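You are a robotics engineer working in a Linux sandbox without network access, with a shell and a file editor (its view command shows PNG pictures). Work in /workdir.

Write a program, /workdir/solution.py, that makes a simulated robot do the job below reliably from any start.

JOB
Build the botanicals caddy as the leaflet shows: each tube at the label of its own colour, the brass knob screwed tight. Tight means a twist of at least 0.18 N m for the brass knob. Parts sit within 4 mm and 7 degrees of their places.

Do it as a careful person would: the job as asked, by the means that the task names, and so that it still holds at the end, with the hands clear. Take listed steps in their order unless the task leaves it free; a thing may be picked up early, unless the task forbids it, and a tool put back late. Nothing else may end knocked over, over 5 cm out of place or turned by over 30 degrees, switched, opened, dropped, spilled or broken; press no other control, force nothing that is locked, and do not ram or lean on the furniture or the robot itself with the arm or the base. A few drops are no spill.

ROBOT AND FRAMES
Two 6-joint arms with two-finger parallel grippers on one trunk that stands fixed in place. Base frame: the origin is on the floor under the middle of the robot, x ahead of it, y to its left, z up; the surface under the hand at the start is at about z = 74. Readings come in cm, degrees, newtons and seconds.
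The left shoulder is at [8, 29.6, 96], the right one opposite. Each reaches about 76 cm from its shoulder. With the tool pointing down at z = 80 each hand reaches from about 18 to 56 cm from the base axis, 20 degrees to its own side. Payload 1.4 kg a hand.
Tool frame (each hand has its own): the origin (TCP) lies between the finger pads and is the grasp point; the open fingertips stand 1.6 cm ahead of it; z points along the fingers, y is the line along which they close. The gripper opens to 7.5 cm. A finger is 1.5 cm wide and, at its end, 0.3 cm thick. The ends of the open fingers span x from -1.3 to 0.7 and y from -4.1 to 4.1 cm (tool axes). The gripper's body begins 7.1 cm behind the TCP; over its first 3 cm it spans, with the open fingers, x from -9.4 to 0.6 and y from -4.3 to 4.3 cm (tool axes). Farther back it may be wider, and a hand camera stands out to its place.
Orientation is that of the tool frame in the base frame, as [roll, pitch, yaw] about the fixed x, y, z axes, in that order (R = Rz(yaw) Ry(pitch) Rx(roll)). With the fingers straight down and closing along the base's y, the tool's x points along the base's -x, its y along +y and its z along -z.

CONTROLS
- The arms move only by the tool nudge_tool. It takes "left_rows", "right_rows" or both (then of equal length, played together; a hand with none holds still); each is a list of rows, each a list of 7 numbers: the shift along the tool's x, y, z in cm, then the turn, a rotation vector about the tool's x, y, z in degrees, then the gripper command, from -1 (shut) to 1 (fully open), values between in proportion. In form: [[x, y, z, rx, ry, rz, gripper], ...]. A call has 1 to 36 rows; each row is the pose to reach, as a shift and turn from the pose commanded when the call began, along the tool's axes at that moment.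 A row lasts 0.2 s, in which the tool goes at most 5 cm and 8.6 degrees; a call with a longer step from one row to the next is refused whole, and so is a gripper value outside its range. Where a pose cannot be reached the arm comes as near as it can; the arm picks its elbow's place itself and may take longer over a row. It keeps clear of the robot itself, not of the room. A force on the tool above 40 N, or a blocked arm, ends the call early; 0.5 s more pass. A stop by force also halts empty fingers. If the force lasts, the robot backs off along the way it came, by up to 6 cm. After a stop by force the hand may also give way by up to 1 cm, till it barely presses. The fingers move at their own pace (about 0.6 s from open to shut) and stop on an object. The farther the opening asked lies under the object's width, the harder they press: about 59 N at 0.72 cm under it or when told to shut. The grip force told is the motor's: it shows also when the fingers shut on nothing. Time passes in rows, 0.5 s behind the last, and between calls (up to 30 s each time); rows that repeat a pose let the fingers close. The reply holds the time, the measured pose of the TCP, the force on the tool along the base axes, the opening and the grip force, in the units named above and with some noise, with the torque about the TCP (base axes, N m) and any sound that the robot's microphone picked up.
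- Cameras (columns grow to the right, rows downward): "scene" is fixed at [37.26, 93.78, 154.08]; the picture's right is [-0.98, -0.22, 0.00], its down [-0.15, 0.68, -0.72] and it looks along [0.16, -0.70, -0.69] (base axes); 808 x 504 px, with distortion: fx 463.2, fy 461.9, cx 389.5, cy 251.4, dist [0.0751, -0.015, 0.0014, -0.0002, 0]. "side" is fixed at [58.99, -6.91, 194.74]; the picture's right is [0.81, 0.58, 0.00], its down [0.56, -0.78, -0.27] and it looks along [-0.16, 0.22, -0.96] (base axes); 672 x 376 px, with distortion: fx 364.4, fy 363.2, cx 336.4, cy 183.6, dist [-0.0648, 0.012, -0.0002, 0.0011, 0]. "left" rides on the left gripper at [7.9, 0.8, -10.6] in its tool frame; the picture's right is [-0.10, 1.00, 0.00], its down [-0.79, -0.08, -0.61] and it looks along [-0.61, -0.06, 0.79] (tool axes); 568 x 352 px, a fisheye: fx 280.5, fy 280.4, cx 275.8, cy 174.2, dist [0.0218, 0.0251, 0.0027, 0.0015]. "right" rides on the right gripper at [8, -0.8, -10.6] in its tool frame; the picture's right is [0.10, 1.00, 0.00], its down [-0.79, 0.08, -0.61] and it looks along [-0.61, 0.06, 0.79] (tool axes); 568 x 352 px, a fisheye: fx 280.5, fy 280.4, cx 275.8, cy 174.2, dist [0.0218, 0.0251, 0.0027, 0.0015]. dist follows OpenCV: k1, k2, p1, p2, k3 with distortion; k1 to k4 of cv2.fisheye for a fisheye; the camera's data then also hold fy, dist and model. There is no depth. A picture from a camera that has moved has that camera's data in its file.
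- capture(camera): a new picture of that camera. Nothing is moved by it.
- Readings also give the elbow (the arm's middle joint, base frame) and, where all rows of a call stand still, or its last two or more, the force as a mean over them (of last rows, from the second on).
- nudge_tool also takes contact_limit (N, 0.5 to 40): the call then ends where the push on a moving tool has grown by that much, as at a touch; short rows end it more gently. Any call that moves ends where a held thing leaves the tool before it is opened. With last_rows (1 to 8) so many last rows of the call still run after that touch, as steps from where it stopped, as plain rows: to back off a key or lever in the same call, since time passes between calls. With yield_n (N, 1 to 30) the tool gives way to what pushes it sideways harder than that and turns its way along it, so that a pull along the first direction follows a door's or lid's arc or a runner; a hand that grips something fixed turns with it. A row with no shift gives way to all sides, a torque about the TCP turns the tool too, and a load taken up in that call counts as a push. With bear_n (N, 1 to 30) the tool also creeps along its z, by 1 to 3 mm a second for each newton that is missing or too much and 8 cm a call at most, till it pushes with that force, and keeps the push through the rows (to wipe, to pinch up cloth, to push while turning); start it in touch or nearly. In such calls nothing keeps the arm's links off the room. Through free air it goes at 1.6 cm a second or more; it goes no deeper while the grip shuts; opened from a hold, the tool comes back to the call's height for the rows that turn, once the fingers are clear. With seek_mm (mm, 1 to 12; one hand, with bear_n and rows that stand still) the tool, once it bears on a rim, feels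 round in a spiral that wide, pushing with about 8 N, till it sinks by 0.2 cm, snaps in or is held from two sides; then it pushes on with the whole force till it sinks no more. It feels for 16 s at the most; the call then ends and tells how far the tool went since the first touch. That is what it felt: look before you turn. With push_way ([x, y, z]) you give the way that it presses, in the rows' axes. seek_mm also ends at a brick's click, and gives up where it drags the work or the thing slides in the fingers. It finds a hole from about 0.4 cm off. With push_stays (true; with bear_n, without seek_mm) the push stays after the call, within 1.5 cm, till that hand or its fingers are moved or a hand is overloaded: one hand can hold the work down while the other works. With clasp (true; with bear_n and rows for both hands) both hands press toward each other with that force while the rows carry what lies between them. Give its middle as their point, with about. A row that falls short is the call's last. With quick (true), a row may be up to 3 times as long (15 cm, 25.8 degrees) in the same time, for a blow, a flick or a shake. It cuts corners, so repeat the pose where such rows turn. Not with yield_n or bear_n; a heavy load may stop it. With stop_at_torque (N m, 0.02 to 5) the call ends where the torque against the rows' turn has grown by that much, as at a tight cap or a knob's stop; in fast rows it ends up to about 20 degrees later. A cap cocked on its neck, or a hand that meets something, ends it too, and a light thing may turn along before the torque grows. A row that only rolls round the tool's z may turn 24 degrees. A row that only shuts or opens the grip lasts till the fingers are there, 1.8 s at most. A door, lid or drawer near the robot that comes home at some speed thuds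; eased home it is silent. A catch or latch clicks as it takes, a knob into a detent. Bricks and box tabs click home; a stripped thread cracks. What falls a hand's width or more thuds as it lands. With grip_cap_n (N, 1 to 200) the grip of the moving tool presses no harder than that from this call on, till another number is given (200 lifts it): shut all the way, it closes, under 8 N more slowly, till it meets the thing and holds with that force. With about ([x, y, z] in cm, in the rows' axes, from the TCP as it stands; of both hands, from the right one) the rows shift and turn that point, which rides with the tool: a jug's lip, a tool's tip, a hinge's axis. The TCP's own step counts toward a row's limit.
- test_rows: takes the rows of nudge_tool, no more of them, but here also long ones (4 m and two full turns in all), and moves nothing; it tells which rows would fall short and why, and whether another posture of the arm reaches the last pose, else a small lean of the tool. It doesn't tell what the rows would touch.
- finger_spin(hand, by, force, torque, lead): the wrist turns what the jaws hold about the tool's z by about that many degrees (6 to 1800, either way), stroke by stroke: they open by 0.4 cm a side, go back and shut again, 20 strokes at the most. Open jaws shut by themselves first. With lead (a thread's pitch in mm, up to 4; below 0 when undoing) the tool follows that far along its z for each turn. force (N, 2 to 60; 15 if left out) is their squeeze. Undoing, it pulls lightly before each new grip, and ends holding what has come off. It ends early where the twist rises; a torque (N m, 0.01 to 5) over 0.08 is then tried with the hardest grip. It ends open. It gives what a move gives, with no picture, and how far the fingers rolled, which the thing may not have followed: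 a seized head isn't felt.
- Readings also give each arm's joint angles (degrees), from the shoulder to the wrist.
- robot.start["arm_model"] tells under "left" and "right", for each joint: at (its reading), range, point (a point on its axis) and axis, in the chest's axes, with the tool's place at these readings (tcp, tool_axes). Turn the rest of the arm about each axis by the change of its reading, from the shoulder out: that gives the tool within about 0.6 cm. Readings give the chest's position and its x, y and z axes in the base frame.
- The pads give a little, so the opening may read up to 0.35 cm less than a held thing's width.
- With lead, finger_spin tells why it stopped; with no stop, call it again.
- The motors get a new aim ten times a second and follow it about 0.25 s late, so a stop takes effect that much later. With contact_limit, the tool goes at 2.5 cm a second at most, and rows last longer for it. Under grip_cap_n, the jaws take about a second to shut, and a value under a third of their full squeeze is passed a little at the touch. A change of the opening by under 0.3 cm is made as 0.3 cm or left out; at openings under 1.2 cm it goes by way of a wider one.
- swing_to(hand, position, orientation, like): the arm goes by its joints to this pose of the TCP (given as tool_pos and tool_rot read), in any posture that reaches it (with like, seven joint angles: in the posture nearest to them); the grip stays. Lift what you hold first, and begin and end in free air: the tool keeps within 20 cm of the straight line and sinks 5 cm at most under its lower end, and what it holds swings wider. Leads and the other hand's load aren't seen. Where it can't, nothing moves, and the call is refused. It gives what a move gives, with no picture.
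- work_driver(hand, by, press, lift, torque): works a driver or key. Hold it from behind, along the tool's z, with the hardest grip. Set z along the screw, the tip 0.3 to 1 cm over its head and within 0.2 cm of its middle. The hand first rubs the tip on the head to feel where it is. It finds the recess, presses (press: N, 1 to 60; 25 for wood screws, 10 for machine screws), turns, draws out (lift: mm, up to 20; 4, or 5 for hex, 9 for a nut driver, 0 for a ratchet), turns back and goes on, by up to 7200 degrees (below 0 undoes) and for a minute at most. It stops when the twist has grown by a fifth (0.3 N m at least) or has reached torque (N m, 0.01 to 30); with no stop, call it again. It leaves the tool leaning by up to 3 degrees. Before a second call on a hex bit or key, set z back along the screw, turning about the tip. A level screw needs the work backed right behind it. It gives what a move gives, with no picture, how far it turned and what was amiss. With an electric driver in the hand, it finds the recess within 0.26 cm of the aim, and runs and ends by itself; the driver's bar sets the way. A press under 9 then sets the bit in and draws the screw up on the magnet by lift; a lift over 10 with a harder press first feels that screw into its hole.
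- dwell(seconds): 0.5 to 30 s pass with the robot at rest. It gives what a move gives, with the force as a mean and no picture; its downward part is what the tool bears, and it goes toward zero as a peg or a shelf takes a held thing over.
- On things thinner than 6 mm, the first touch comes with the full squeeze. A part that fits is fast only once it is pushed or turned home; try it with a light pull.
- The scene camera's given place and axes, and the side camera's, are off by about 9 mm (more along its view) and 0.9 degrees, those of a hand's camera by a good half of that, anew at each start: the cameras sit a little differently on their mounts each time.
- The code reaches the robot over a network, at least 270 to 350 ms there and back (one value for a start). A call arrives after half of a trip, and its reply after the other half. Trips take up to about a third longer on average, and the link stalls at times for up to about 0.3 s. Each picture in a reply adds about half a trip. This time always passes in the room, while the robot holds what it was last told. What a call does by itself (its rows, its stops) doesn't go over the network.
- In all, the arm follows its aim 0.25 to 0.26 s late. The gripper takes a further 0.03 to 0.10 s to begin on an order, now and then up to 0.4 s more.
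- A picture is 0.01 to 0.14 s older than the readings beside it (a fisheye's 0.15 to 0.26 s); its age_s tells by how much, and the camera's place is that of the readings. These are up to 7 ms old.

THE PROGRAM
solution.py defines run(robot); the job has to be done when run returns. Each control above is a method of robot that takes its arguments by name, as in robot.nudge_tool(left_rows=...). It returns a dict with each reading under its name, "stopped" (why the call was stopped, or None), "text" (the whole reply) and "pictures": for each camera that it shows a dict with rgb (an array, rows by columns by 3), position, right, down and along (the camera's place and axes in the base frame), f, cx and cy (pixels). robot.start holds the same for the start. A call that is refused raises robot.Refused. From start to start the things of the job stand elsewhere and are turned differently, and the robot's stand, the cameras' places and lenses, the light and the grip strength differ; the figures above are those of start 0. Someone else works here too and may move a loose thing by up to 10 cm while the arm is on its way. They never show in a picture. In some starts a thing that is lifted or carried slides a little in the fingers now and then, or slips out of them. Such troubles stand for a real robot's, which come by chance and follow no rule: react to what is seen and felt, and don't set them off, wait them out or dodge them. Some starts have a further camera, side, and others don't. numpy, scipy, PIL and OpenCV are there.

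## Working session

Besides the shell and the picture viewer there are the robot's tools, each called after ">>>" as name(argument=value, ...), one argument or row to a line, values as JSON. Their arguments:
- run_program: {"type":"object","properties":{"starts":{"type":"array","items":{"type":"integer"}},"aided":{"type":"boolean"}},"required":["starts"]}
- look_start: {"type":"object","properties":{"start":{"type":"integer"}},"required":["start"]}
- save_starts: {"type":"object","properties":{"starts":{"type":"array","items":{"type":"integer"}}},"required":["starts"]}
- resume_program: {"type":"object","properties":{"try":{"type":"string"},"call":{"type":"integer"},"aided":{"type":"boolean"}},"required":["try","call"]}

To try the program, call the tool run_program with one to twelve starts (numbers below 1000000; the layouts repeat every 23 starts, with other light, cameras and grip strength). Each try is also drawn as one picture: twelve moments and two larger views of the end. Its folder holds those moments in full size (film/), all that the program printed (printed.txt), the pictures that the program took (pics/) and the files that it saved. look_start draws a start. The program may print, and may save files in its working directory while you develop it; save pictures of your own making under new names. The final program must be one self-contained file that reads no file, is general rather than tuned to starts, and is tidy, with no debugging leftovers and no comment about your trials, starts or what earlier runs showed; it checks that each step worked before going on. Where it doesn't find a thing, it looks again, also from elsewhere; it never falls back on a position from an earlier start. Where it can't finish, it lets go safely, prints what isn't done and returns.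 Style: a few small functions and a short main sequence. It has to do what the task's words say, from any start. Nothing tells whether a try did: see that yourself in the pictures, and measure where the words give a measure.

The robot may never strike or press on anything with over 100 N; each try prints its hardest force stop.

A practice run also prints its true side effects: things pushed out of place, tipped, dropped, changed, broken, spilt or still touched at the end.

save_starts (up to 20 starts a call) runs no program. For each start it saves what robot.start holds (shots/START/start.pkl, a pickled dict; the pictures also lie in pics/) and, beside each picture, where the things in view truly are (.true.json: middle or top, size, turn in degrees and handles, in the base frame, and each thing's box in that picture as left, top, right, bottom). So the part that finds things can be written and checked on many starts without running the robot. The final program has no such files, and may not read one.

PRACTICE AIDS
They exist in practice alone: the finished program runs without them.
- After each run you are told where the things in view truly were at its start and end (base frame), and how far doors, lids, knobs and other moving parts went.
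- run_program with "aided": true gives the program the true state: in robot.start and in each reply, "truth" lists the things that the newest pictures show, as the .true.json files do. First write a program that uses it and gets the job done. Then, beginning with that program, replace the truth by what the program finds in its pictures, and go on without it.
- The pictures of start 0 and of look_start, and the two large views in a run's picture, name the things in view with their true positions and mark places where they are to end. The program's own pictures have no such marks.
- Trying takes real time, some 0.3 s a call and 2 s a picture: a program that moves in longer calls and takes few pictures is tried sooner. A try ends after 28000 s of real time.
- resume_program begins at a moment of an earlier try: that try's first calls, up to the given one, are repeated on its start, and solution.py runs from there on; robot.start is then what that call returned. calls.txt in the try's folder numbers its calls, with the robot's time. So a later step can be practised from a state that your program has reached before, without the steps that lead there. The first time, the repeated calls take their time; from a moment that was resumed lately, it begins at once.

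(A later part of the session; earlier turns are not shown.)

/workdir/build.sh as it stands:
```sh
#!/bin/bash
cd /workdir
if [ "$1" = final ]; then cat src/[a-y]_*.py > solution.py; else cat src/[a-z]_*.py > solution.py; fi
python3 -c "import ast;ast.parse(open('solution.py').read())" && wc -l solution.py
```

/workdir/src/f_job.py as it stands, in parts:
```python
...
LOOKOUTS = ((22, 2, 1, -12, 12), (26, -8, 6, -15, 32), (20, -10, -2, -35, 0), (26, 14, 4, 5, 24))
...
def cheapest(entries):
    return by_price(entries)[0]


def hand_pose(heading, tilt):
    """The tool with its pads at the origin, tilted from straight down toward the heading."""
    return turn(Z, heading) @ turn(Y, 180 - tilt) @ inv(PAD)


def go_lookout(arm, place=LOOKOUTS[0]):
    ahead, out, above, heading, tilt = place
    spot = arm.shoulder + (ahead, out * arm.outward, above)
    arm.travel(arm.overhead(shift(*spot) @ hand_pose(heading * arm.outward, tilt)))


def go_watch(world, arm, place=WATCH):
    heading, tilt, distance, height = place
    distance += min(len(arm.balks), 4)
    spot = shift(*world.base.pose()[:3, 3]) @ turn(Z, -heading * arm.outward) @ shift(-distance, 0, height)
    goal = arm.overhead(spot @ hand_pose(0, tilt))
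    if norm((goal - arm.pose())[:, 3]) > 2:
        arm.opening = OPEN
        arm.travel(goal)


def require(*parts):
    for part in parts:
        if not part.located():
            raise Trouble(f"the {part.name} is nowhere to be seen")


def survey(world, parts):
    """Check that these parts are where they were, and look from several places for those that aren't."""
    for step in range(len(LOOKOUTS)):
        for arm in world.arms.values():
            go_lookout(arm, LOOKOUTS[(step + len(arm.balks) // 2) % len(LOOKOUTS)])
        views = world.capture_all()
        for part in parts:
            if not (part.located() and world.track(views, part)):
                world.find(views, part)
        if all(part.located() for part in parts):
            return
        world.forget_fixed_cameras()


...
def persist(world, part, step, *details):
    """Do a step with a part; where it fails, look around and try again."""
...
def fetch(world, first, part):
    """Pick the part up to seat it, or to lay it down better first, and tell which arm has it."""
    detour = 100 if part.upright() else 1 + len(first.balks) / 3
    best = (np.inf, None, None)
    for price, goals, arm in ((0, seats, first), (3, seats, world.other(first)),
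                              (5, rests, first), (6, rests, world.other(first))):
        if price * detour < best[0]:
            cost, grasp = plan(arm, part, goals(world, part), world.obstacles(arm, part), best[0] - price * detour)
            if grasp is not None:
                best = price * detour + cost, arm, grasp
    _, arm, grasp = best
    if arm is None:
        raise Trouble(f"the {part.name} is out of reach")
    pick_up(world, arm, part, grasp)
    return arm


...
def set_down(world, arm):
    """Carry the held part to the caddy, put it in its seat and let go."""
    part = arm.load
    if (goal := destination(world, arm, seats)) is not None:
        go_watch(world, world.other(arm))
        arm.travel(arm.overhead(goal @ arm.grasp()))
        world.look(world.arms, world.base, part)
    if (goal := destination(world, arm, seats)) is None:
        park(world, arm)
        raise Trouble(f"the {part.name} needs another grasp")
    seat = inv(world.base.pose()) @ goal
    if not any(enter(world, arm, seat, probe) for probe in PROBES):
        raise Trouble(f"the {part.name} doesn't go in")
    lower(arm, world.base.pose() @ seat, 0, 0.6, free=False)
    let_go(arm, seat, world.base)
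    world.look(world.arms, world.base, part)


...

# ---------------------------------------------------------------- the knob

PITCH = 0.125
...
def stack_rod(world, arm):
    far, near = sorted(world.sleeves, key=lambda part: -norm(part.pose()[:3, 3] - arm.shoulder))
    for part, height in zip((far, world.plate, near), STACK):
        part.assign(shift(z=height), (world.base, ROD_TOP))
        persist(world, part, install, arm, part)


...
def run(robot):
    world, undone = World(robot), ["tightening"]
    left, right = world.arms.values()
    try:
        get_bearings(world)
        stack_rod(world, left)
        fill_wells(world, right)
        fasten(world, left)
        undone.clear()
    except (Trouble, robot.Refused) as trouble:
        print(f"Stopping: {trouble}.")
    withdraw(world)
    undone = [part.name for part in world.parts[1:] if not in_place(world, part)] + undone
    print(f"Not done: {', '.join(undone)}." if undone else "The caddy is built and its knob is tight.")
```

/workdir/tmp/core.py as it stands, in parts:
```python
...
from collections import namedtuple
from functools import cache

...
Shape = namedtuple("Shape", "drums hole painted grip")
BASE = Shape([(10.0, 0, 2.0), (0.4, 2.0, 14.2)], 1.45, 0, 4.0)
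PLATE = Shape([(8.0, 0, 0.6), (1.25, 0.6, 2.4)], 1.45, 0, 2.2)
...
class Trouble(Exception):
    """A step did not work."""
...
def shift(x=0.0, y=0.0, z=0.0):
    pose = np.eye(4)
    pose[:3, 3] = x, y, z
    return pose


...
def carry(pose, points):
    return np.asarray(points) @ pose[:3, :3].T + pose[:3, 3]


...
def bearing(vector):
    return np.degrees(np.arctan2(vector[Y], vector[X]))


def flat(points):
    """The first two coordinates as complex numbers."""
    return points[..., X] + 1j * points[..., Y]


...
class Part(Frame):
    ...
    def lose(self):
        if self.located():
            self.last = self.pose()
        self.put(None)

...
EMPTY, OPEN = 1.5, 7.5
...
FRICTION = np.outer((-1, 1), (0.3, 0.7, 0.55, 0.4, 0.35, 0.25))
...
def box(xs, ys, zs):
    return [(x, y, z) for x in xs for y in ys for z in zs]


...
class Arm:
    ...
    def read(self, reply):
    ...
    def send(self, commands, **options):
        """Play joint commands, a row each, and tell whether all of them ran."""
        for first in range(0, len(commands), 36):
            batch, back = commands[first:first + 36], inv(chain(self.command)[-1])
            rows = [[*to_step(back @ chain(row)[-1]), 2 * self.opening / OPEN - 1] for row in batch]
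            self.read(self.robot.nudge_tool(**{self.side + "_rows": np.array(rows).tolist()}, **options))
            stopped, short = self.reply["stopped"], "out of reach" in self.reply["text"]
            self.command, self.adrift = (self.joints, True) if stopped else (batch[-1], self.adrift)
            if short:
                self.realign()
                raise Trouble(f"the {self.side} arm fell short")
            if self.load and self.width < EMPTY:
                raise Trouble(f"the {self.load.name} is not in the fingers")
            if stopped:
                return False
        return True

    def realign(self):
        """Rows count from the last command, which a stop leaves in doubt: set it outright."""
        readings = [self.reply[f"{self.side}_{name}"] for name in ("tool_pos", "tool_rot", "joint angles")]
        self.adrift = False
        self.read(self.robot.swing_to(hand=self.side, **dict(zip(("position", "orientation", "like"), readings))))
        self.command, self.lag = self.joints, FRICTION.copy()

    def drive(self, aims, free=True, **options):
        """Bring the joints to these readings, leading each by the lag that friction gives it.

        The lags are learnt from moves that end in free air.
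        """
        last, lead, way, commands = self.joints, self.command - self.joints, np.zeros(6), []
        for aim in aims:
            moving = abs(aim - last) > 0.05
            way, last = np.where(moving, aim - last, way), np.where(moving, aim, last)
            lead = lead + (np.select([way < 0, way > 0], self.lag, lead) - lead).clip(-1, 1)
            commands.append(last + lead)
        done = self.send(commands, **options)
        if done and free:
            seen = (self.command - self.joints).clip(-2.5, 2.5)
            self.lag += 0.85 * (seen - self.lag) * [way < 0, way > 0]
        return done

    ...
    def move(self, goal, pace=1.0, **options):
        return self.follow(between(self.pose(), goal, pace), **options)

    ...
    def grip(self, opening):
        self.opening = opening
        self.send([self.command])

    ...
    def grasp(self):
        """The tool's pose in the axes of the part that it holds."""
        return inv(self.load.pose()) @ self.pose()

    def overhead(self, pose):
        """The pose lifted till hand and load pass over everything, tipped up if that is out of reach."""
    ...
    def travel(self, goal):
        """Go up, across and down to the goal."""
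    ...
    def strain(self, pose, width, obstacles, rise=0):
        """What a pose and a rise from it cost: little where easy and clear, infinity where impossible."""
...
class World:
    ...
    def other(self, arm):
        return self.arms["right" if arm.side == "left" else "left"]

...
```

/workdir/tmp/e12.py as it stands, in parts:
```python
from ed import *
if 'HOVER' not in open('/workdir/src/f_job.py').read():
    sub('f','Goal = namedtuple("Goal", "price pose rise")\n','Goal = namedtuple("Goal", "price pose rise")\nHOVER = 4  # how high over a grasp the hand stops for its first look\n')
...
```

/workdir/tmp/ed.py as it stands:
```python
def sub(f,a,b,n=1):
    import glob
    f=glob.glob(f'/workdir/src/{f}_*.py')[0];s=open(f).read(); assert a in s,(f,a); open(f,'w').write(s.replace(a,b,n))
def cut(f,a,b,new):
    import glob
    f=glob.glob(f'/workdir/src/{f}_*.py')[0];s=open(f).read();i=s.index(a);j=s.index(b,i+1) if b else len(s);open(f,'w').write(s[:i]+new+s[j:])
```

```bash
cd /workdir/tmp; cat > e13.py <<'E'
from ed import *
if 'draw_near' not in open('/workdir/src/f_job.py').read():
    cut('c','    def realign','    def drive','''    def realign(self):
        """Rows count from the last command, which a stop leaves in doubt: set it outright."""
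        position, orientation, like = (self.reply[f"{self.side}_{name}"]
                                       for name in ("tool_pos", "tool_rot", "joint angles"))
        with suppress(self.robot.Refused):
            self.read(self.robot.swing_to(hand=self.side, position=position, orientation=orientation, like=like))
            self.command, self.lag, self.adrift = self.joints, FRICTION.copy(), False

''')
    sub('c','(self.joints, True) if stopped else','(self.joints, True) if stopped or short else')
    sub('a','from functools import cache','from contextlib import suppress\nfrom functools import cache')
    sub('f','''def go_watch(''','''def clear_view(world, place=LOOKOUTS[0]):
    """Bring both hands to a lookout; an arm that is blocked tries again after the other one."""
    left, right = world.arms.values()
    try:
        go_lookout(left, place)
    except Trouble:
        go_lookout(right, place)
        go_lookout(left, place)
    else:
        go_lookout(right, place)


def go_watch(''')
    sub('f','''        for arm in world.arms.values():
            go_lookout(arm, LOOKOUTS[(step + len(arm.balks) // 2) % len(LOOKOUTS)])
''','''        clear_view(world, LOOKOUTS[(step + len(world.arms["left"].balks) // 2) % len(LOOKOUTS)])
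''')
    sub('f','''        raise Trouble(f"the {part.name} is out of reach")
''','''        raise Trouble(f"the {part.name} is out of reach")
    if arm is not first or (part.pose() - world.base.pose())[Y, 3] * arm.outward < 0:
        go_lookout(world.other(arm))
''')
    sub('f','''        go_watch(world, world.other(arm))
        arm.travel(arm.overhead(goal @ arm.grasp()))
''','''        arm.travel(arm.overhead(goal @ arm.grasp()))
        go_watch(world, world.other(arm))
''')
    sub('f','''# ---------------------------------------------------------------- the knob
''','''# ---------------------------------------------------------------- the base

WORKING_REACH = {"left": 66.5, "right": 63.5}  # how far from each shoulder the rod may stand


def way_nearer(world):
    """The shortest free way that brings the base within working reach, or zero if it is there."""
    ways = np.outer(np.arange(0, 13, 0.5), np.exp(1j * np.radians(range(90, 271, 10)))).ravel()
    spots = flat(world.base.pose()[:, 3]) + ways
    excess = sum((abs(spots - flat(arm.shoulder)) - WORKING_REACH[side]).clip(0) for side, arm in world.arms.items())
    room = abs(spots[:, None] - flat(world.clutter(world.base))).min(1) - BASE.drums[0][0]
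    return ways[np.argmin(abs(ways) + 3 * excess + 10 * (1 - room).clip(0))] if excess[0] > 1.5 else 0


def slide_base(world, way):
    """Take the base by its rod and draw it along the table."""
    rod, clutter = carry(world.base.pose(), (0, 0, BASE.grip)), world.clutter()
    clutter = clutter[abs(flat(clutter - rod)) > 1]
    holds = [(arm, shift(*rod) @ hand_pose(bearing(rod - arm.shoulder) + heading, tilt))
             for arm, heading, tilt in box(world.arms.values(), range(-30, 31, 10), range(45, 71, 5))]
    cost, arm, pose = cheapest((arm.strain(pose, OPEN, clutter) + arm.strain(way @ pose, OPEN, clutter), arm, pose)
                               for arm, pose in holds)
    if cost == np.inf:
        raise Trouble("the base is out of reach")
    arm.opening = OPEN
    arm.travel(pose)
    arm.grip(0)
    world.base.lose()
    arm.move(way @ arm.pose(), 0.4, free=False)
    arm.grip(OPEN)


def draw_near(world):
    """Slide the base nearer if it stands too far off to be worked on."""
    for _ in range(3):
        require(world.base)
        if way := way_nearer(world):
            slide_base(world, shift(way.real, way.imag))
            survey(world, world.parts)


# ---------------------------------------------------------------- the knob
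''')
    sub('a','1.45, 0, 4.0)','1.45, 0, 7.5)')
    sub('f','''        stack_rod(world, left)
''','''        persist(world, world.base, draw_near)
        stack_rod(world, left)
''')
E
python3 e13.py; cd ..; grep -n 'shape.grip' src/[a-y]*.py | cut -c1-140; ./build.sh;  awk 'length>120{print FILENAME": "FNR": "length}' src/[a-y]_*.py
```

```text
src/b_model.py:68:        self.girth = next(2 * radius for radius, _, top in shape.drums if top > shape.grip)
src/c_arm.py:191:        held = inv(self.pose() @ PAD) @ part.pose() @ shift(z=part.shape.grip)
src/c_arm.py:196:        part.put(squaring @ held @ shift(z=-part.shape.grip), parent=self.hold)
src/e_world.py:207:        pivot[(X, Y), (4, 3)] = np.radians((-part.shape.grip, part.shape.grip))
src/f_job.py:160:    spots = [(0, shift(z=part.shape.grip) @ spin) for spin in SPINS[:len(SPINS) // len(part.spins)]]
src/f_job.py:188:    clutter, slanted, goals = world.clutter(part), shift(z=part.shape.grip) @ hand_pose(0, 55), []
1559 solution.py
```

```bash
cd /workdir && ls && ls src && wc -l src/* && cat build.sh
```

```text
bak
build.sh
lg.sh
pics
runs
shots
solution.py
src
start0
tmp
a_geometry.py
b_model.py
c_arm.py
d_vision.py
e_world.py
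f_job.py
z_dev.py
  116 src/a_geometry.py
  155 src/b_model.py
  251 src/c_arm.py
  129 src/d_vision.py
  246 src/e_world.py
  551 src/f_job.py
  111 src/z_dev.py
 1559 total
#!/bin/bash
cd /workdir
if [ "$1" = final ]; then cat src/[a-y]_*.py > solution.py; else cat src/[a-z]_*.py > solution.py; fi
python3 -c "import ast;ast.parse(open('solution.py').read())" && wc -l solution.py
```

```bash
cd /workdir && ./build.sh && sed -n 1,520p solution.py
```

```text
1559 solution.py
"""Build the botanicals caddy: sleeve, guide plate, sleeve, seven tubes, brass knob.

One Kalman filter holds the errors of the arms, the cameras and the parts' places. It is fed
by fitting the parts' outlines to the pictures, and every move is aimed through it.
Lengths are in cm, angles in degrees, and poses are 4x4 matrices.
"""
from collections import namedtuple
from contextlib import suppress
from functools import cache

import cv2
import numpy as np
from numpy.linalg import LinAlgError, inv, norm
from scipy.spatial import ConvexHull
from scipy.spatial.transform import Rotation

X, Y, Z = range(3)
TABLE = 74.0

# A part is a stack of drums (radius, bottom, top) on its own z axis, some with a ring of holes.
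# The drums from number `painted` on carry its colour; `grip` is the height at which it is held.
Shape = namedtuple("Shape", "drums hole painted grip")
BASE = Shape([(10.0, 0, 2.0), (0.4, 2.0, 14.2)], 1.45, 0, 7.5)
PLATE = Shape([(8.0, 0, 0.6), (1.25, 0.6, 2.4)], 1.45, 0, 2.2)
SLEEVE = Shape([(1.2, 0, 4.2)], 0, 0, 3.2)
TUBE = Shape([(1.0, 0.25, 7.9), (1.3, 8.9, 10.5)], 0, 1, 9.8)
KNOB = Shape([(1.2, 0, 0.55), (0.88, 0.85, 1.7), (1.6, 1.7, 3.1), (1.3, 3.4, 3.45)], 0, 0, 2.6)
LABELS = ("blue", "red", "yellow", "purple", "green", "pink", "orange")
SECTOR = 360 / len(LABELS)
RING = 5.8
WELLS = RING * np.exp(1j * np.radians(SECTOR * np.arange(len(LABELS))))
BASE_TOP, ROD_TOP = (drum[2] for drum in BASE.drums)
STACK = np.cumsum([BASE_TOP] + [shape.drums[-1][2] for shape in (SLEEVE, PLATE, SLEEVE)])
THREAD_START = ROD_TOP - 0.68
WELL_FLOOR = 0.85

# Ranges of hue, saturation and brightness, taking the table's grey as neutral and as 1.
COLOURS = {"marble": (-180, 180, 0.0, 0.2, 1.2, 9), "bamboo": (28, 62, 0.22, 0.66, 0.3, 9),
           "walnut": (8, 29, 0.2, 0.75, 0, 1.05), "brass": (36, 62, 0.3, 1, 0, 9),
           "blue": (-145, -115, 0.3, 1, 0, 9), "red": (-9, 9, 0.48, 1, 0, 9),
           "yellow": (42, 75, 0.5, 1, 0, 9), "purple": (-104, -65, 0.28, 1, 0, 9),
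           "green": (95, 150, 0.2, 1, 0, 9), "pink": (-55, -5, 0.15, 0.52, 0, 9),
           "orange": (16, 35, 0.58, 1, 0.5, 9), "grey": (-180, 180, 0.0, 0.2, 0, 9)}


class Trouble(Exception):
    """A step did not work."""


# ---------------------------------------------------------------- geometry

def shift(x=0.0, y=0.0, z=0.0):
    pose = np.eye(4)
    pose[:3, 3] = x, y, z
    return pose


def turn(axis, angle):
    pose, i, j = np.eye(4), (axis + 1) % 3, (axis + 2) % 3
    pose[i, i] = pose[j, j] = np.cos(np.radians(angle))
    pose[j, i] = np.sin(np.radians(angle))
    pose[i, j] = -pose[j, i]
    return pose


def to_pose(step):
    """The pose for six numbers: a shift and a rotation vector."""
    pose = shift(*step[:3])
    pose[:3, :3] = cv2.Rodrigues(np.radians(step[3:]))[0]
    return pose


def to_step(pose):
    return np.r_[pose[:3, 3], Rotation.from_matrix(pose[:3, :3]).as_rotvec(degrees=True)]


def carry(pose, points):
    return np.asarray(points) @ pose[:3, :3].T + pose[:3, 3]


def between(start, goal, pace):
    """Poses along the straight way to the goal; the first and last steps are short ones."""
    way, spin = goal[:3, 3] - start[:3, 3], to_step(inv(start) @ goal) * (0, 0, 0, 1, 1, 1)
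    count = int(max(norm(way) / pace, norm(spin) / 4.5)) + 1
    shares = np.r_[0.15, 1:count, count - 0.3, count] / count
    return [shift(*way * share) @ start @ to_pose(spin * share) for share in shares]


def bearing(vector):
    return np.degrees(np.arctan2(vector[Y], vector[X]))


def flat(points):
    """The first two coordinates as complex numbers."""
    return points[..., X] + 1j * points[..., Y]


def raised(spots, height):
    return np.stack([spots.real, spots.imag, np.zeros(spots.shape) + height], -1)


def circle(radius, height, centre=0j):
    """A level circle in short pieces, as rows of middle and extent."""
    count = int(16 + 7 * radius)
    spokes = np.exp(2j * np.pi * np.arange(count) / count)
    return np.c_[raised(centre + radius * spokes, height), raised(2j * np.pi * radius * spokes / count, 0)]


def line(start, end, spacing=0.4):
    """A straight line in short pieces, as rows of middle and extent."""
    way = np.subtract(end, start)
    count = int(norm(way) / spacing) + 1
    points = start + np.outer((np.arange(count) + 0.5) / count, way)
    return np.c_[points, np.tile(way / count, (count, 1))]


# ---------------------------------------------------------------- what is known

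SPINS = [turn(Z, SECTOR * step / 6) for step in range(6 * len(WELLS))]


class Belief:
    """Mean and covariance of all the small unknown errors."""

    def __init__(self):
        self.mean, self.cov = np.zeros(0), np.zeros((0, 0))

    def add(self, sigma):
        slot = len(self.mean) + np.arange(len(sigma))
        self.mean, self.cov = np.pad(self.mean, (0, len(slot))), np.pad(self.cov, (0, len(slot)))
        self.fade(slot, 0, sigma)
        return slot

    @property
    def state(self):
        return self.mean, self.cov

    @state.setter
    def state(self, state):
        self.mean, self.cov = state

    def fade(self, slot, keep, sigma):
        """Keep a share of these errors and add fresh doubt to them."""
        scale = np.ones(len(self.mean))
        scale[slot] = keep
        self.mean, self.cov = self.mean * scale, self.cov * np.outer(scale, scale)
        self.cov[slot, slot] += np.square(sigma)

    def mix(self, slot, matrix):
        """Replace these errors by sums of each other."""
        change = np.eye(len(self.mean))
        change[np.ix_(slot, slot)] = matrix
        self.mean, self.cov = change @ self.mean, change @ self.cov @ change.T


class Frame:
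    """A pose, free or riding on a parent, that is known up to an error in the belief."""
    freedom = np.ones(6)

    def __init__(self, belief, anchor=None, sigma=np.zeros(6), parent=None):
        self.belief, self.anchor, self.parent = belief, anchor, parent
        self.slot = belief.add(sigma)

    def put(self, anchor, sigma=np.zeros(6), parent=None):
        self.anchor, self.parent = anchor, parent
        self.belief.fade(self.slot, 0, self.freedom * sigma)

    def doubt(self, sigma):
        self.belief.fade(self.slot, 1, self.freedom * sigma)

    def slots(self):
        return np.r_[self.slot, self.parent.slots()] if self.parent else self.slot

    def pose(self, errors=None):
        errors = self.belief.mean if errors is None else errors
        own = self.anchor @ to_pose(errors[self.slot])
        return self.parent.pose(errors) @ own if self.parent else own


class Part(Frame):
    def __init__(self, belief, name, shape, colour):
        super().__init__(belief)
        self.name, self.shape, self.colour = name, shape, colour
        self.girth = next(2 * radius for radius, _, top in shape.drums if top > shape.grip)
        self.middle = np.array([0, 0, shape.drums[-1][2] / 2])
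        self.freedom = np.r_[np.ones(5), bool(shape.hole)]
        self.spins = SPINS[::6] if shape.hole else SPINS
        self.seat = self.mouths = self.last = None

    def assign(self, seat, *mouths):
        """Give the part its place on the base, and the parts and heights where it meets a rod or hole."""
        self.seat, self.mouths = seat, [(guide, height - seat[Z, 3]) for guide, height in mouths]

    def located(self):
        return self.anchor is not None and (self.parent or self).anchor is not None

    def loose(self):
        return self.located() and not self.parent

    def upright(self):
        return self.pose()[Z, Z] > 0.8

    def lose(self):
        if self.located():
            self.last = self.pose()
        self.put(None)

    def renumber(self, wells):
        """Turn the part's axes on by so many wells, with all that is known about it."""
        change = turn(Z, SECTOR * wells)
        self.belief.mix(self.slot, np.kron(np.eye(2), change[:3, :3].T))
        self.anchor = self.anchor @ change

    def level(self, sigma):
        """A doubt along and about the base frame's axes, in the part's own."""
        return (np.reshape(sigma, (2, 3)) @ self.pose()[:3, :3] ** 2).ravel()

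    def outline(self, eye):
        """The part's edges for an eye at this place, all in the part's own axes."""
        edges = []
        for radius, bottom, top in self.shape.drums:
            edges += [circle(radius, bottom), circle(radius - 0.03, top)]
            graze = np.arccos(min(radius / abs(flat(eye)), 1))
            for spot in radius * np.exp(1j * (np.angle(flat(eye)) + np.array([graze, -graze]))):
                edges.append(line(raised(spot, bottom), raised(spot, top)))
        top = self.shape.drums[0][2]
        for well in WELLS if self.shape.hole else ():
            edges.append(circle(self.shape.hole, top - 0.1, well))
            if self.shape is PLATE:
                edges.append(circle(self.shape.hole, 0, well))
            else:
                label = raised(np.array([7.8 - 2.2j, 9.3 - 2.2j, 9.3 + 2.2j, 7.8 + 2.2j]) * well / RING, top)
                edges += [line(label[k - 1], label[k], 0.7) for k in range(4)]
        return np.vstack(edges)

    def hides(self, eye, points, first=0):
        """Which of the points lie behind this part's drums, from the first on."""
        local = inv(self.pose())
        points = carry(local, points)
        rays = carry(local, eye) - points + 1e-9
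        start, way = flat(points), flat(rays)
        hidden = np.zeros(len(points), bool)
        for radius, bottom, top in self.shape.drums[first:]:
            span = np.sort([(z - points[:, Z]) / rays[:, Z] for z in (bottom + 0.02, top - 0.11)], 0).clip(0, 1)
            hit = (span[1] > span[0]) & (abs(start + way * np.clip(-(start / way).real, *span)) < radius - 0.05)
            if radius > RING:
                ends = (start + way * span)[..., None]
                hit &= ~(abs(ends - WELLS) < self.shape.hole + 0.03).all(0).any(1)
            hidden |= hit
        return hidden

    def skin(self, pose=None):
        """Points all over the part, to keep the hands away from."""
        rings = [circle(radius, z)[:, :3] for outer, bottom, top in self.shape.drums
                 for radius in np.arange(outer, 0, -2.0)
                 for z in np.linspace(top, bottom, int((top - bottom) / 1.2) + 1)]
        return carry(self.pose() if pose is None else pose, np.vstack(rings)[::3])


class Fingers(Frame):
    """The fingers' edges, which tell how a hand's camera sits on its mount."""
    EDGES = ([(-0.644, 0, 1.4), (-1.266, 0, 0.7), (-1.876, 0, 0), (-2.834, 0, -1.5), (-4.158, 0, -3.5)],
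             [(0.6, 0.239, 1.3), (0.6, 0.466, 0), (0.6, 0.699, -1.3), (0.6, 1.408, -3), (0.6, 2.076, -4.6)],
             [(0.449, 0.05, 1.6), (0.449, 0.25, 1.6)])

    def outline(self, _eye):
        chains = [np.add(chain, (0, self.parent.width / 2, 0)) * (1, side, 1)
                  for chain in self.EDGES for side in (1, -1)]
        return np.vstack([line(a, b, 0.15) for chain in chains for a, b in zip(chain, chain[1:])])


# ---------------------------------------------------------------- the arms

LINKS = ((Z, shift(2, 0, 0)), (Y, shift(z=26.4)), (Y, shift(z=25.22)),
         (Y, shift(z=7.4)), (X, shift()), (Z, shift(4.4, 0, 16.65)))
JOINT_RANGE = np.array([(-140, -80, 14, -70, -82, -112), (140, 112, 150, 97, 82, 112)])
PAD = shift(-0.2, 0, 0.5)
EMPTY, OPEN = 1.5, 7.5
CRUISE = TABLE + 16.5
FRICTION = np.outer((-1, 1), (0.3, 0.7, 0.55, 0.4, 0.35, 0.25))
# How far a joint may be from its reading: a fixed offset, sag per metre of lever,
# play with its last direction, and a rest that changes from pose to pose.
JOINT_DOUBT = np.array([(0.6, 0.7, 0.7, 2.2, 2.2, 2.6), (0.0, 1.0, 0.7, 2.5, 2.0, 0.5),
                        (0.15, 0.02, 0.02, 0.05, 0.06, 0.06), (0.03, 0.04, 0.04, 0.12, 0.12, 0.12)])
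SHOULDER_DOUBT = (0.6, 0.5, 0.25, 0.25, 0.6, 0)


def box(xs, ys, zs):
    return [(x, y, z) for x in xs for y in ys for z in zs]


@cache
def hand_blocks(width):
    """Corners of convex blocks that cover a hand: finger ends and roots, body, wrist, camera."""
    tip, waist = box((0.6, -0.6), (0, 0.3), [1.6]), box((0.6, -2.9), (0, 0.7), [-1.3])
    end = tip + box([-1.9], (0, 0.3), [0]) + waist
    root = waist + box((0.6, -3.0), (0, 2.8), [-6.3]) + box((0.6, -6.6), (0, 1.0), [-7.1])
    fingers = [np.add(block, (0, width / 2, 0)) * (1, side, 1) for block in (end, root) for side in (1, -1)]
    return fingers + [np.array(block) for block in (
        box((-9.4, 0.8), (-4.5, 4.5), (-7.1, -13)), box((-8.5, 0.5), (-5, 5), (-13, -26)),
        box((0, 9.2), (-2.5, 2.5), (-9.8, -12.3)))]


@cache
def hand_faces(width):
    return [ConvexHull(block).equations for block in hand_blocks(width)]


def hand_gaps(points, width):
    """How far points, given in the tool's axes, are from the hand."""
    return np.min([(faces[:, :3] @ points.T + faces[:, 3:]).max(0) for faces in hand_faces(width)], 0)


def chain(joints):
    """The poses of an arm's links, from its shoulder out to the tool."""
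    poses = [np.eye(4)]
    for (axis, link), angle in zip(LINKS, joints):
        poses.append(poses[-1] @ turn(axis, angle) @ link)
    return poses


def solve(pose):
    """The joint angles that give the tool this pose from the shoulder."""
    wrist = (pose @ inv(LINKS[5][1]))[:3, 3]
    plane = turn(Z, -bearing(wrist))[:3, :3]
    wrist, axes = plane @ wrist, plane @ pose[:3, :3]
    pitch = np.arctan2(axes[X, Z], axes[Z, Z]) % (2 * np.pi)
    upper, fore, last = (link[Z, 3] for _, link in LINKS[1:4])
    reach = wrist[Z] + 1j * (wrist[X] - LINKS[0][1][X, 3]) - last * np.exp(1j * pitch)
    elbow = np.arccos(np.clip((abs(reach) ** 2 - upper ** 2 - fore ** 2) / (2 * upper * fore), -1, 1))
    lean = np.angle(reach / (upper + fore * np.exp(1j * elbow)))
    return np.degrees([np.arctan2(plane[X, Y], plane[X, X]), lean, elbow, pitch - lean - elbow,
                       -np.arcsin(axes[Y, Z].clip(-1, 1)), np.arctan2(axes[Y, X], axes[Y, Y])])


class Arm:
    def __init__(self, robot, side, belief):
        self.robot, self.side, self.belief = robot, side, belief
        self.outward = 1 if side == "left" else -1
        self.shoulder = np.add(robot.start["chest position"], (6, 30 * self.outward, 0))
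        self.mount = Frame(belief, shift(*self.shoulder), SHOULDER_DOUBT)
        self.slot = belief.add(JOINT_DOUBT.ravel())
        self.joints, self.way = None, np.zeros(6)
        self.read(robot.start)
        self.command, self.opening = self.joints, OPEN
        self.lag, self.adrift = FRICTION.copy(), False
        self.hold, self.load = Frame(belief, PAD, parent=self), None
        self.balks = []  # postures in which the present step has failed

    def read(self, reply):
        pose = shift(*reply[self.side + "_tool_pos"])
        pose[:3, :3] = Rotation.from_euler("xyz", reply[self.side + "_tool_rot"], degrees=True).as_matrix()
        joints = solve(inv(self.mount.anchor) @ pose)
        if self.joints is not None:
            moved = joints - self.joints
            self.way = np.clip(self.way + moved / 0.2, -1, 1)
            keep = np.exp(-norm(moved) / 40)
            self.belief.fade(self.slot[-6:], keep, JOINT_DOUBT[-1] * np.sqrt(1 - keep ** 2))
        self.joints, self.width, self.reply = joints, reply[self.side + "_width"], reply
        poses = chain(joints)
        weight = carry(poses[-1], (-3, 0, -10))
        self.levers = np.array([np.cross(weight - pose[:3, 3], (0, 0, -0.01)) @ pose[:3, axis]
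                                for pose, (axis, _) in zip(poses, LINKS)])

    def slots(self):
        return np.r_[self.slot, self.mount.slot]

    def faults(self, errors):
        """By how much the joints truly stand off their readings."""
        causes = [np.ones(6), self.levers - (0, 0.35, 0.2, 0, 0, 0), self.way, np.ones(6)]
        return (errors[self.slot].reshape(-1, 6) * causes).sum(0)

    def pose(self, errors=None):
        errors = self.belief.mean if errors is None else errors
        return self.mount.pose(errors) @ chain(self.joints + self.faults(errors))[-1]

    def angles(self, pose):
        """The joints' readings at which the tool truly has this pose."""
        return solve(inv(self.mount.pose()) @ pose) - self.faults(self.belief.mean)

    def hides(self, eye, points):
        """Which of the points lie behind this hand, leaving out its camera."""
        local = inv(self.pose())
        points, eye = carry(local, points), carry(local, eye)
        hidden = np.zeros(len(points), bool)
        for faces in hand_faces(self.width)[:-1]:
            gap = points @ faces[:, :3].T + faces[:, 3] - 0.15
            rate = (eye - points) @ faces[:, :3].T + 1e-9
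            enter = np.where(rate < 0, -gap / rate, 0).max(1)
            hidden |= enter < np.where(rate > 0, -gap / rate, 1).min(1)
        return hidden

    def twist(self):
        """The torque on the tool about the vertical, in N m."""
        return self.reply[self.side + "_moment"][Z]

    def send(self, commands, **options):
        """Play joint commands, a row each, and tell whether all of them ran."""
        for first in range(0, len(commands), 36):
            batch, back = commands[first:first + 36], inv(chain(self.command)[-1])
            rows = [[*to_step(back @ chain(row)[-1]), 2 * self.opening / OPEN - 1] for row in batch]
            self.read(self.robot.nudge_tool(**{self.side + "_rows": np.array(rows).tolist()}, **options))
            stopped, short = self.reply["stopped"], "out of reach" in self.reply["text"]
            self.command, self.adrift = (self.joints, True) if stopped or short else (batch[-1], self.adrift)
            if short:
                self.realign()
                raise Trouble(f"the {self.side} arm fell short")
            if self.load and self.width < EMPTY:
                raise Trouble(f"the {self.load.name} is not in the fingers")
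            if stopped:
                return False
        return True

    def realign(self):
        """Rows count from the last command, which a stop leaves in doubt: set it outright."""
        position, orientation, like = (self.reply[f"{self.side}_{name}"]
                                       for name in ("tool_pos", "tool_rot", "joint angles"))
        with suppress(self.robot.Refused):
            self.read(self.robot.swing_to(hand=self.side, position=position, orientation=orientation, like=like))
            self.command, self.lag, self.adrift = self.joints, FRICTION.copy(), False

    def drive(self, aims, free=True, **options):
        """Bring the joints to these readings, leading each by the lag that friction gives it.

        The lags are learnt from moves that end in free air.
        """
        last, lead, way, commands = self.joints, self.command - self.joints, np.zeros(6), []
        for aim in aims:
            moving = abs(aim - last) > 0.05
            way, last = np.where(moving, aim - last, way), np.where(moving, aim, last)
            lead = lead + (np.select([way < 0, way > 0], self.lag, lead) - lead).clip(-1, 1)
            commands.append(last + lead)
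        done = self.send(commands, **options)
        if done and free:
            seen = (self.command - self.joints).clip(-2.5, 2.5)
            self.lag += 0.85 * (seen - self.lag) * [way < 0, way > 0]
        return done

    def follow(self, poses, **options):
        return self.drive([self.angles(pose) for pose in poses], **options)

    def move(self, goal, pace=1.0, **options):
        return self.follow(between(self.pose(), goal, pace), **options)

    def trim(self, frame, spot, within=0.05):
        """Bring a frame that rides on the hand over a spot, with the wrist alone, which moves finest."""
        for _ in range(4):
            miss = (spot - frame.pose()[:3, 3])[:2]
            if norm(miss) < within:
                break
            sweeps = [np.cross(pose[:3, axis], frame.pose()[:3, 3] - self.shoulder - pose[:3, 3])[:2]
                      for pose, axis in zip(chain(self.joints)[3:], (Y, X))]
            change = np.degrees(np.linalg.lstsq(np.transpose(sweeps), miss, rcond=0.1)[0]).clip(-2, 2)
            self.drive([self.joints + np.r_[0, 0, 0, change, 0]] * 2)

    def grip(self, opening):
        self.opening = opening
        self.send([self.command])

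    def take(self, part):
        """Shut the fingers on the part. The pads centre it and square it to themselves."""
        held = inv(self.pose() @ PAD) @ part.pose() @ shift(z=part.shape.grip)
        held[Y, 3] = 0
        square = held[:3, Z] * ((1, 0, 1) if abs(held[Y, Z]) < 0.7 else (0, 1, 0))
        squaring = to_pose(np.r_[0, 0, 0, np.degrees(np.cross(held[:3, Z], square / norm(square)))])
        self.hold.put(PAD, (0.12, 0.02, 0.12, 0.7, 1.0, 1.0), self)
        part.put(squaring @ held @ shift(z=-part.shape.grip), parent=self.hold)
        self.load, self.origin = part, part.pose()
        self.grip(0)

    def grasp(self):
        """The tool's pose in the axes of the part that it holds."""
        return inv(self.load.pose()) @ self.pose()

    def overhead(self, pose):
        """The pose lifted till hand and load pass over everything, tipped up if that is out of reach."""
        corners = np.vstack(hand_blocks(self.width))
        if self.load:
            corners = np.r_[corners, carry(inv(self.pose()), self.load.skin())]
        heading = turn(Z, bearing(pose[:3, 3] - self.shoulder))
        for tip in range(0, 25, 3):
            high = pose.copy()
            high[:3, :3] = (heading @ turn(Y, -tip) @ heading.T @ pose)[:3, :3]
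            high[Z, 3] += max(CRUISE - carry(high, corners)[:, Z].min(), 0)
            joints = self.angles(high)
            if joints[2] > 24 and joints[3] < 92:
                break
        return high

    def standoff(self, pose):
        """How far the hand in this pose is from the robot's shoulder and from the beam under it."""
        corners = carry(pose, np.vstack(hand_blocks(OPEN))) - self.shoulder
        return min(abs(flat(corners)).min() - 8.5, np.maximum(corners[:, X] - 11.3, corners[:, Z] + 10).min())

    def travel(self, goal):
        """Go up, across and down to the goal."""
        stops = [self.pose(), self.overhead(self.pose()), self.overhead(goal), goal]
        poses = [pose for a, b in zip(stops, stops[1:]) for pose in between(a, b, 2.5)]
        arrived = self.follow([shift(x=max(-self.standoff(pose), 0)) @ pose for pose in poses])
        if self.adrift:
            self.realign()
        if not arrived:
            raise Trouble(f"the {self.side} arm was stopped on its way")

    def strain(self, pose, width, obstacles, rise=0):
        """What a pose and a rise from it cost: little where easy and clear, infinity where impossible."""
        if rise:
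            return self.strain(pose, width, obstacles) + self.strain(shift(z=rise) @ pose, width, obstacles)
        joints = self.angles(pose)
        if (joints < JOINT_RANGE[0]).any() or (joints > JOINT_RANGE[1]).any():
            return np.inf
        wrist_motor = self.shoulder + carry(chain(joints)[4], (-4.5, 0, 0))
        room = min(hand_gaps(carry(inv(pose), obstacles), width).min(), self.standoff(pose),
                   norm(obstacles - wrist_motor, axis=1).min() - 5.8,
                   carry(pose, np.vstack(hand_blocks(width)))[:, Z].min() - TABLE)
        if room < 0.1:
            return np.inf
        elbow = max(50 - joints[2], joints[2] - 125, 0)
        return (norm([elbow / 15, joints[4] / 40, joints[5] / 60, max(1.3 - room, 0) / 0.3]) ** 2
                + sum(4 * np.exp(-(norm(joints - balk) / 30) ** 2) for balk in self.balks))
```

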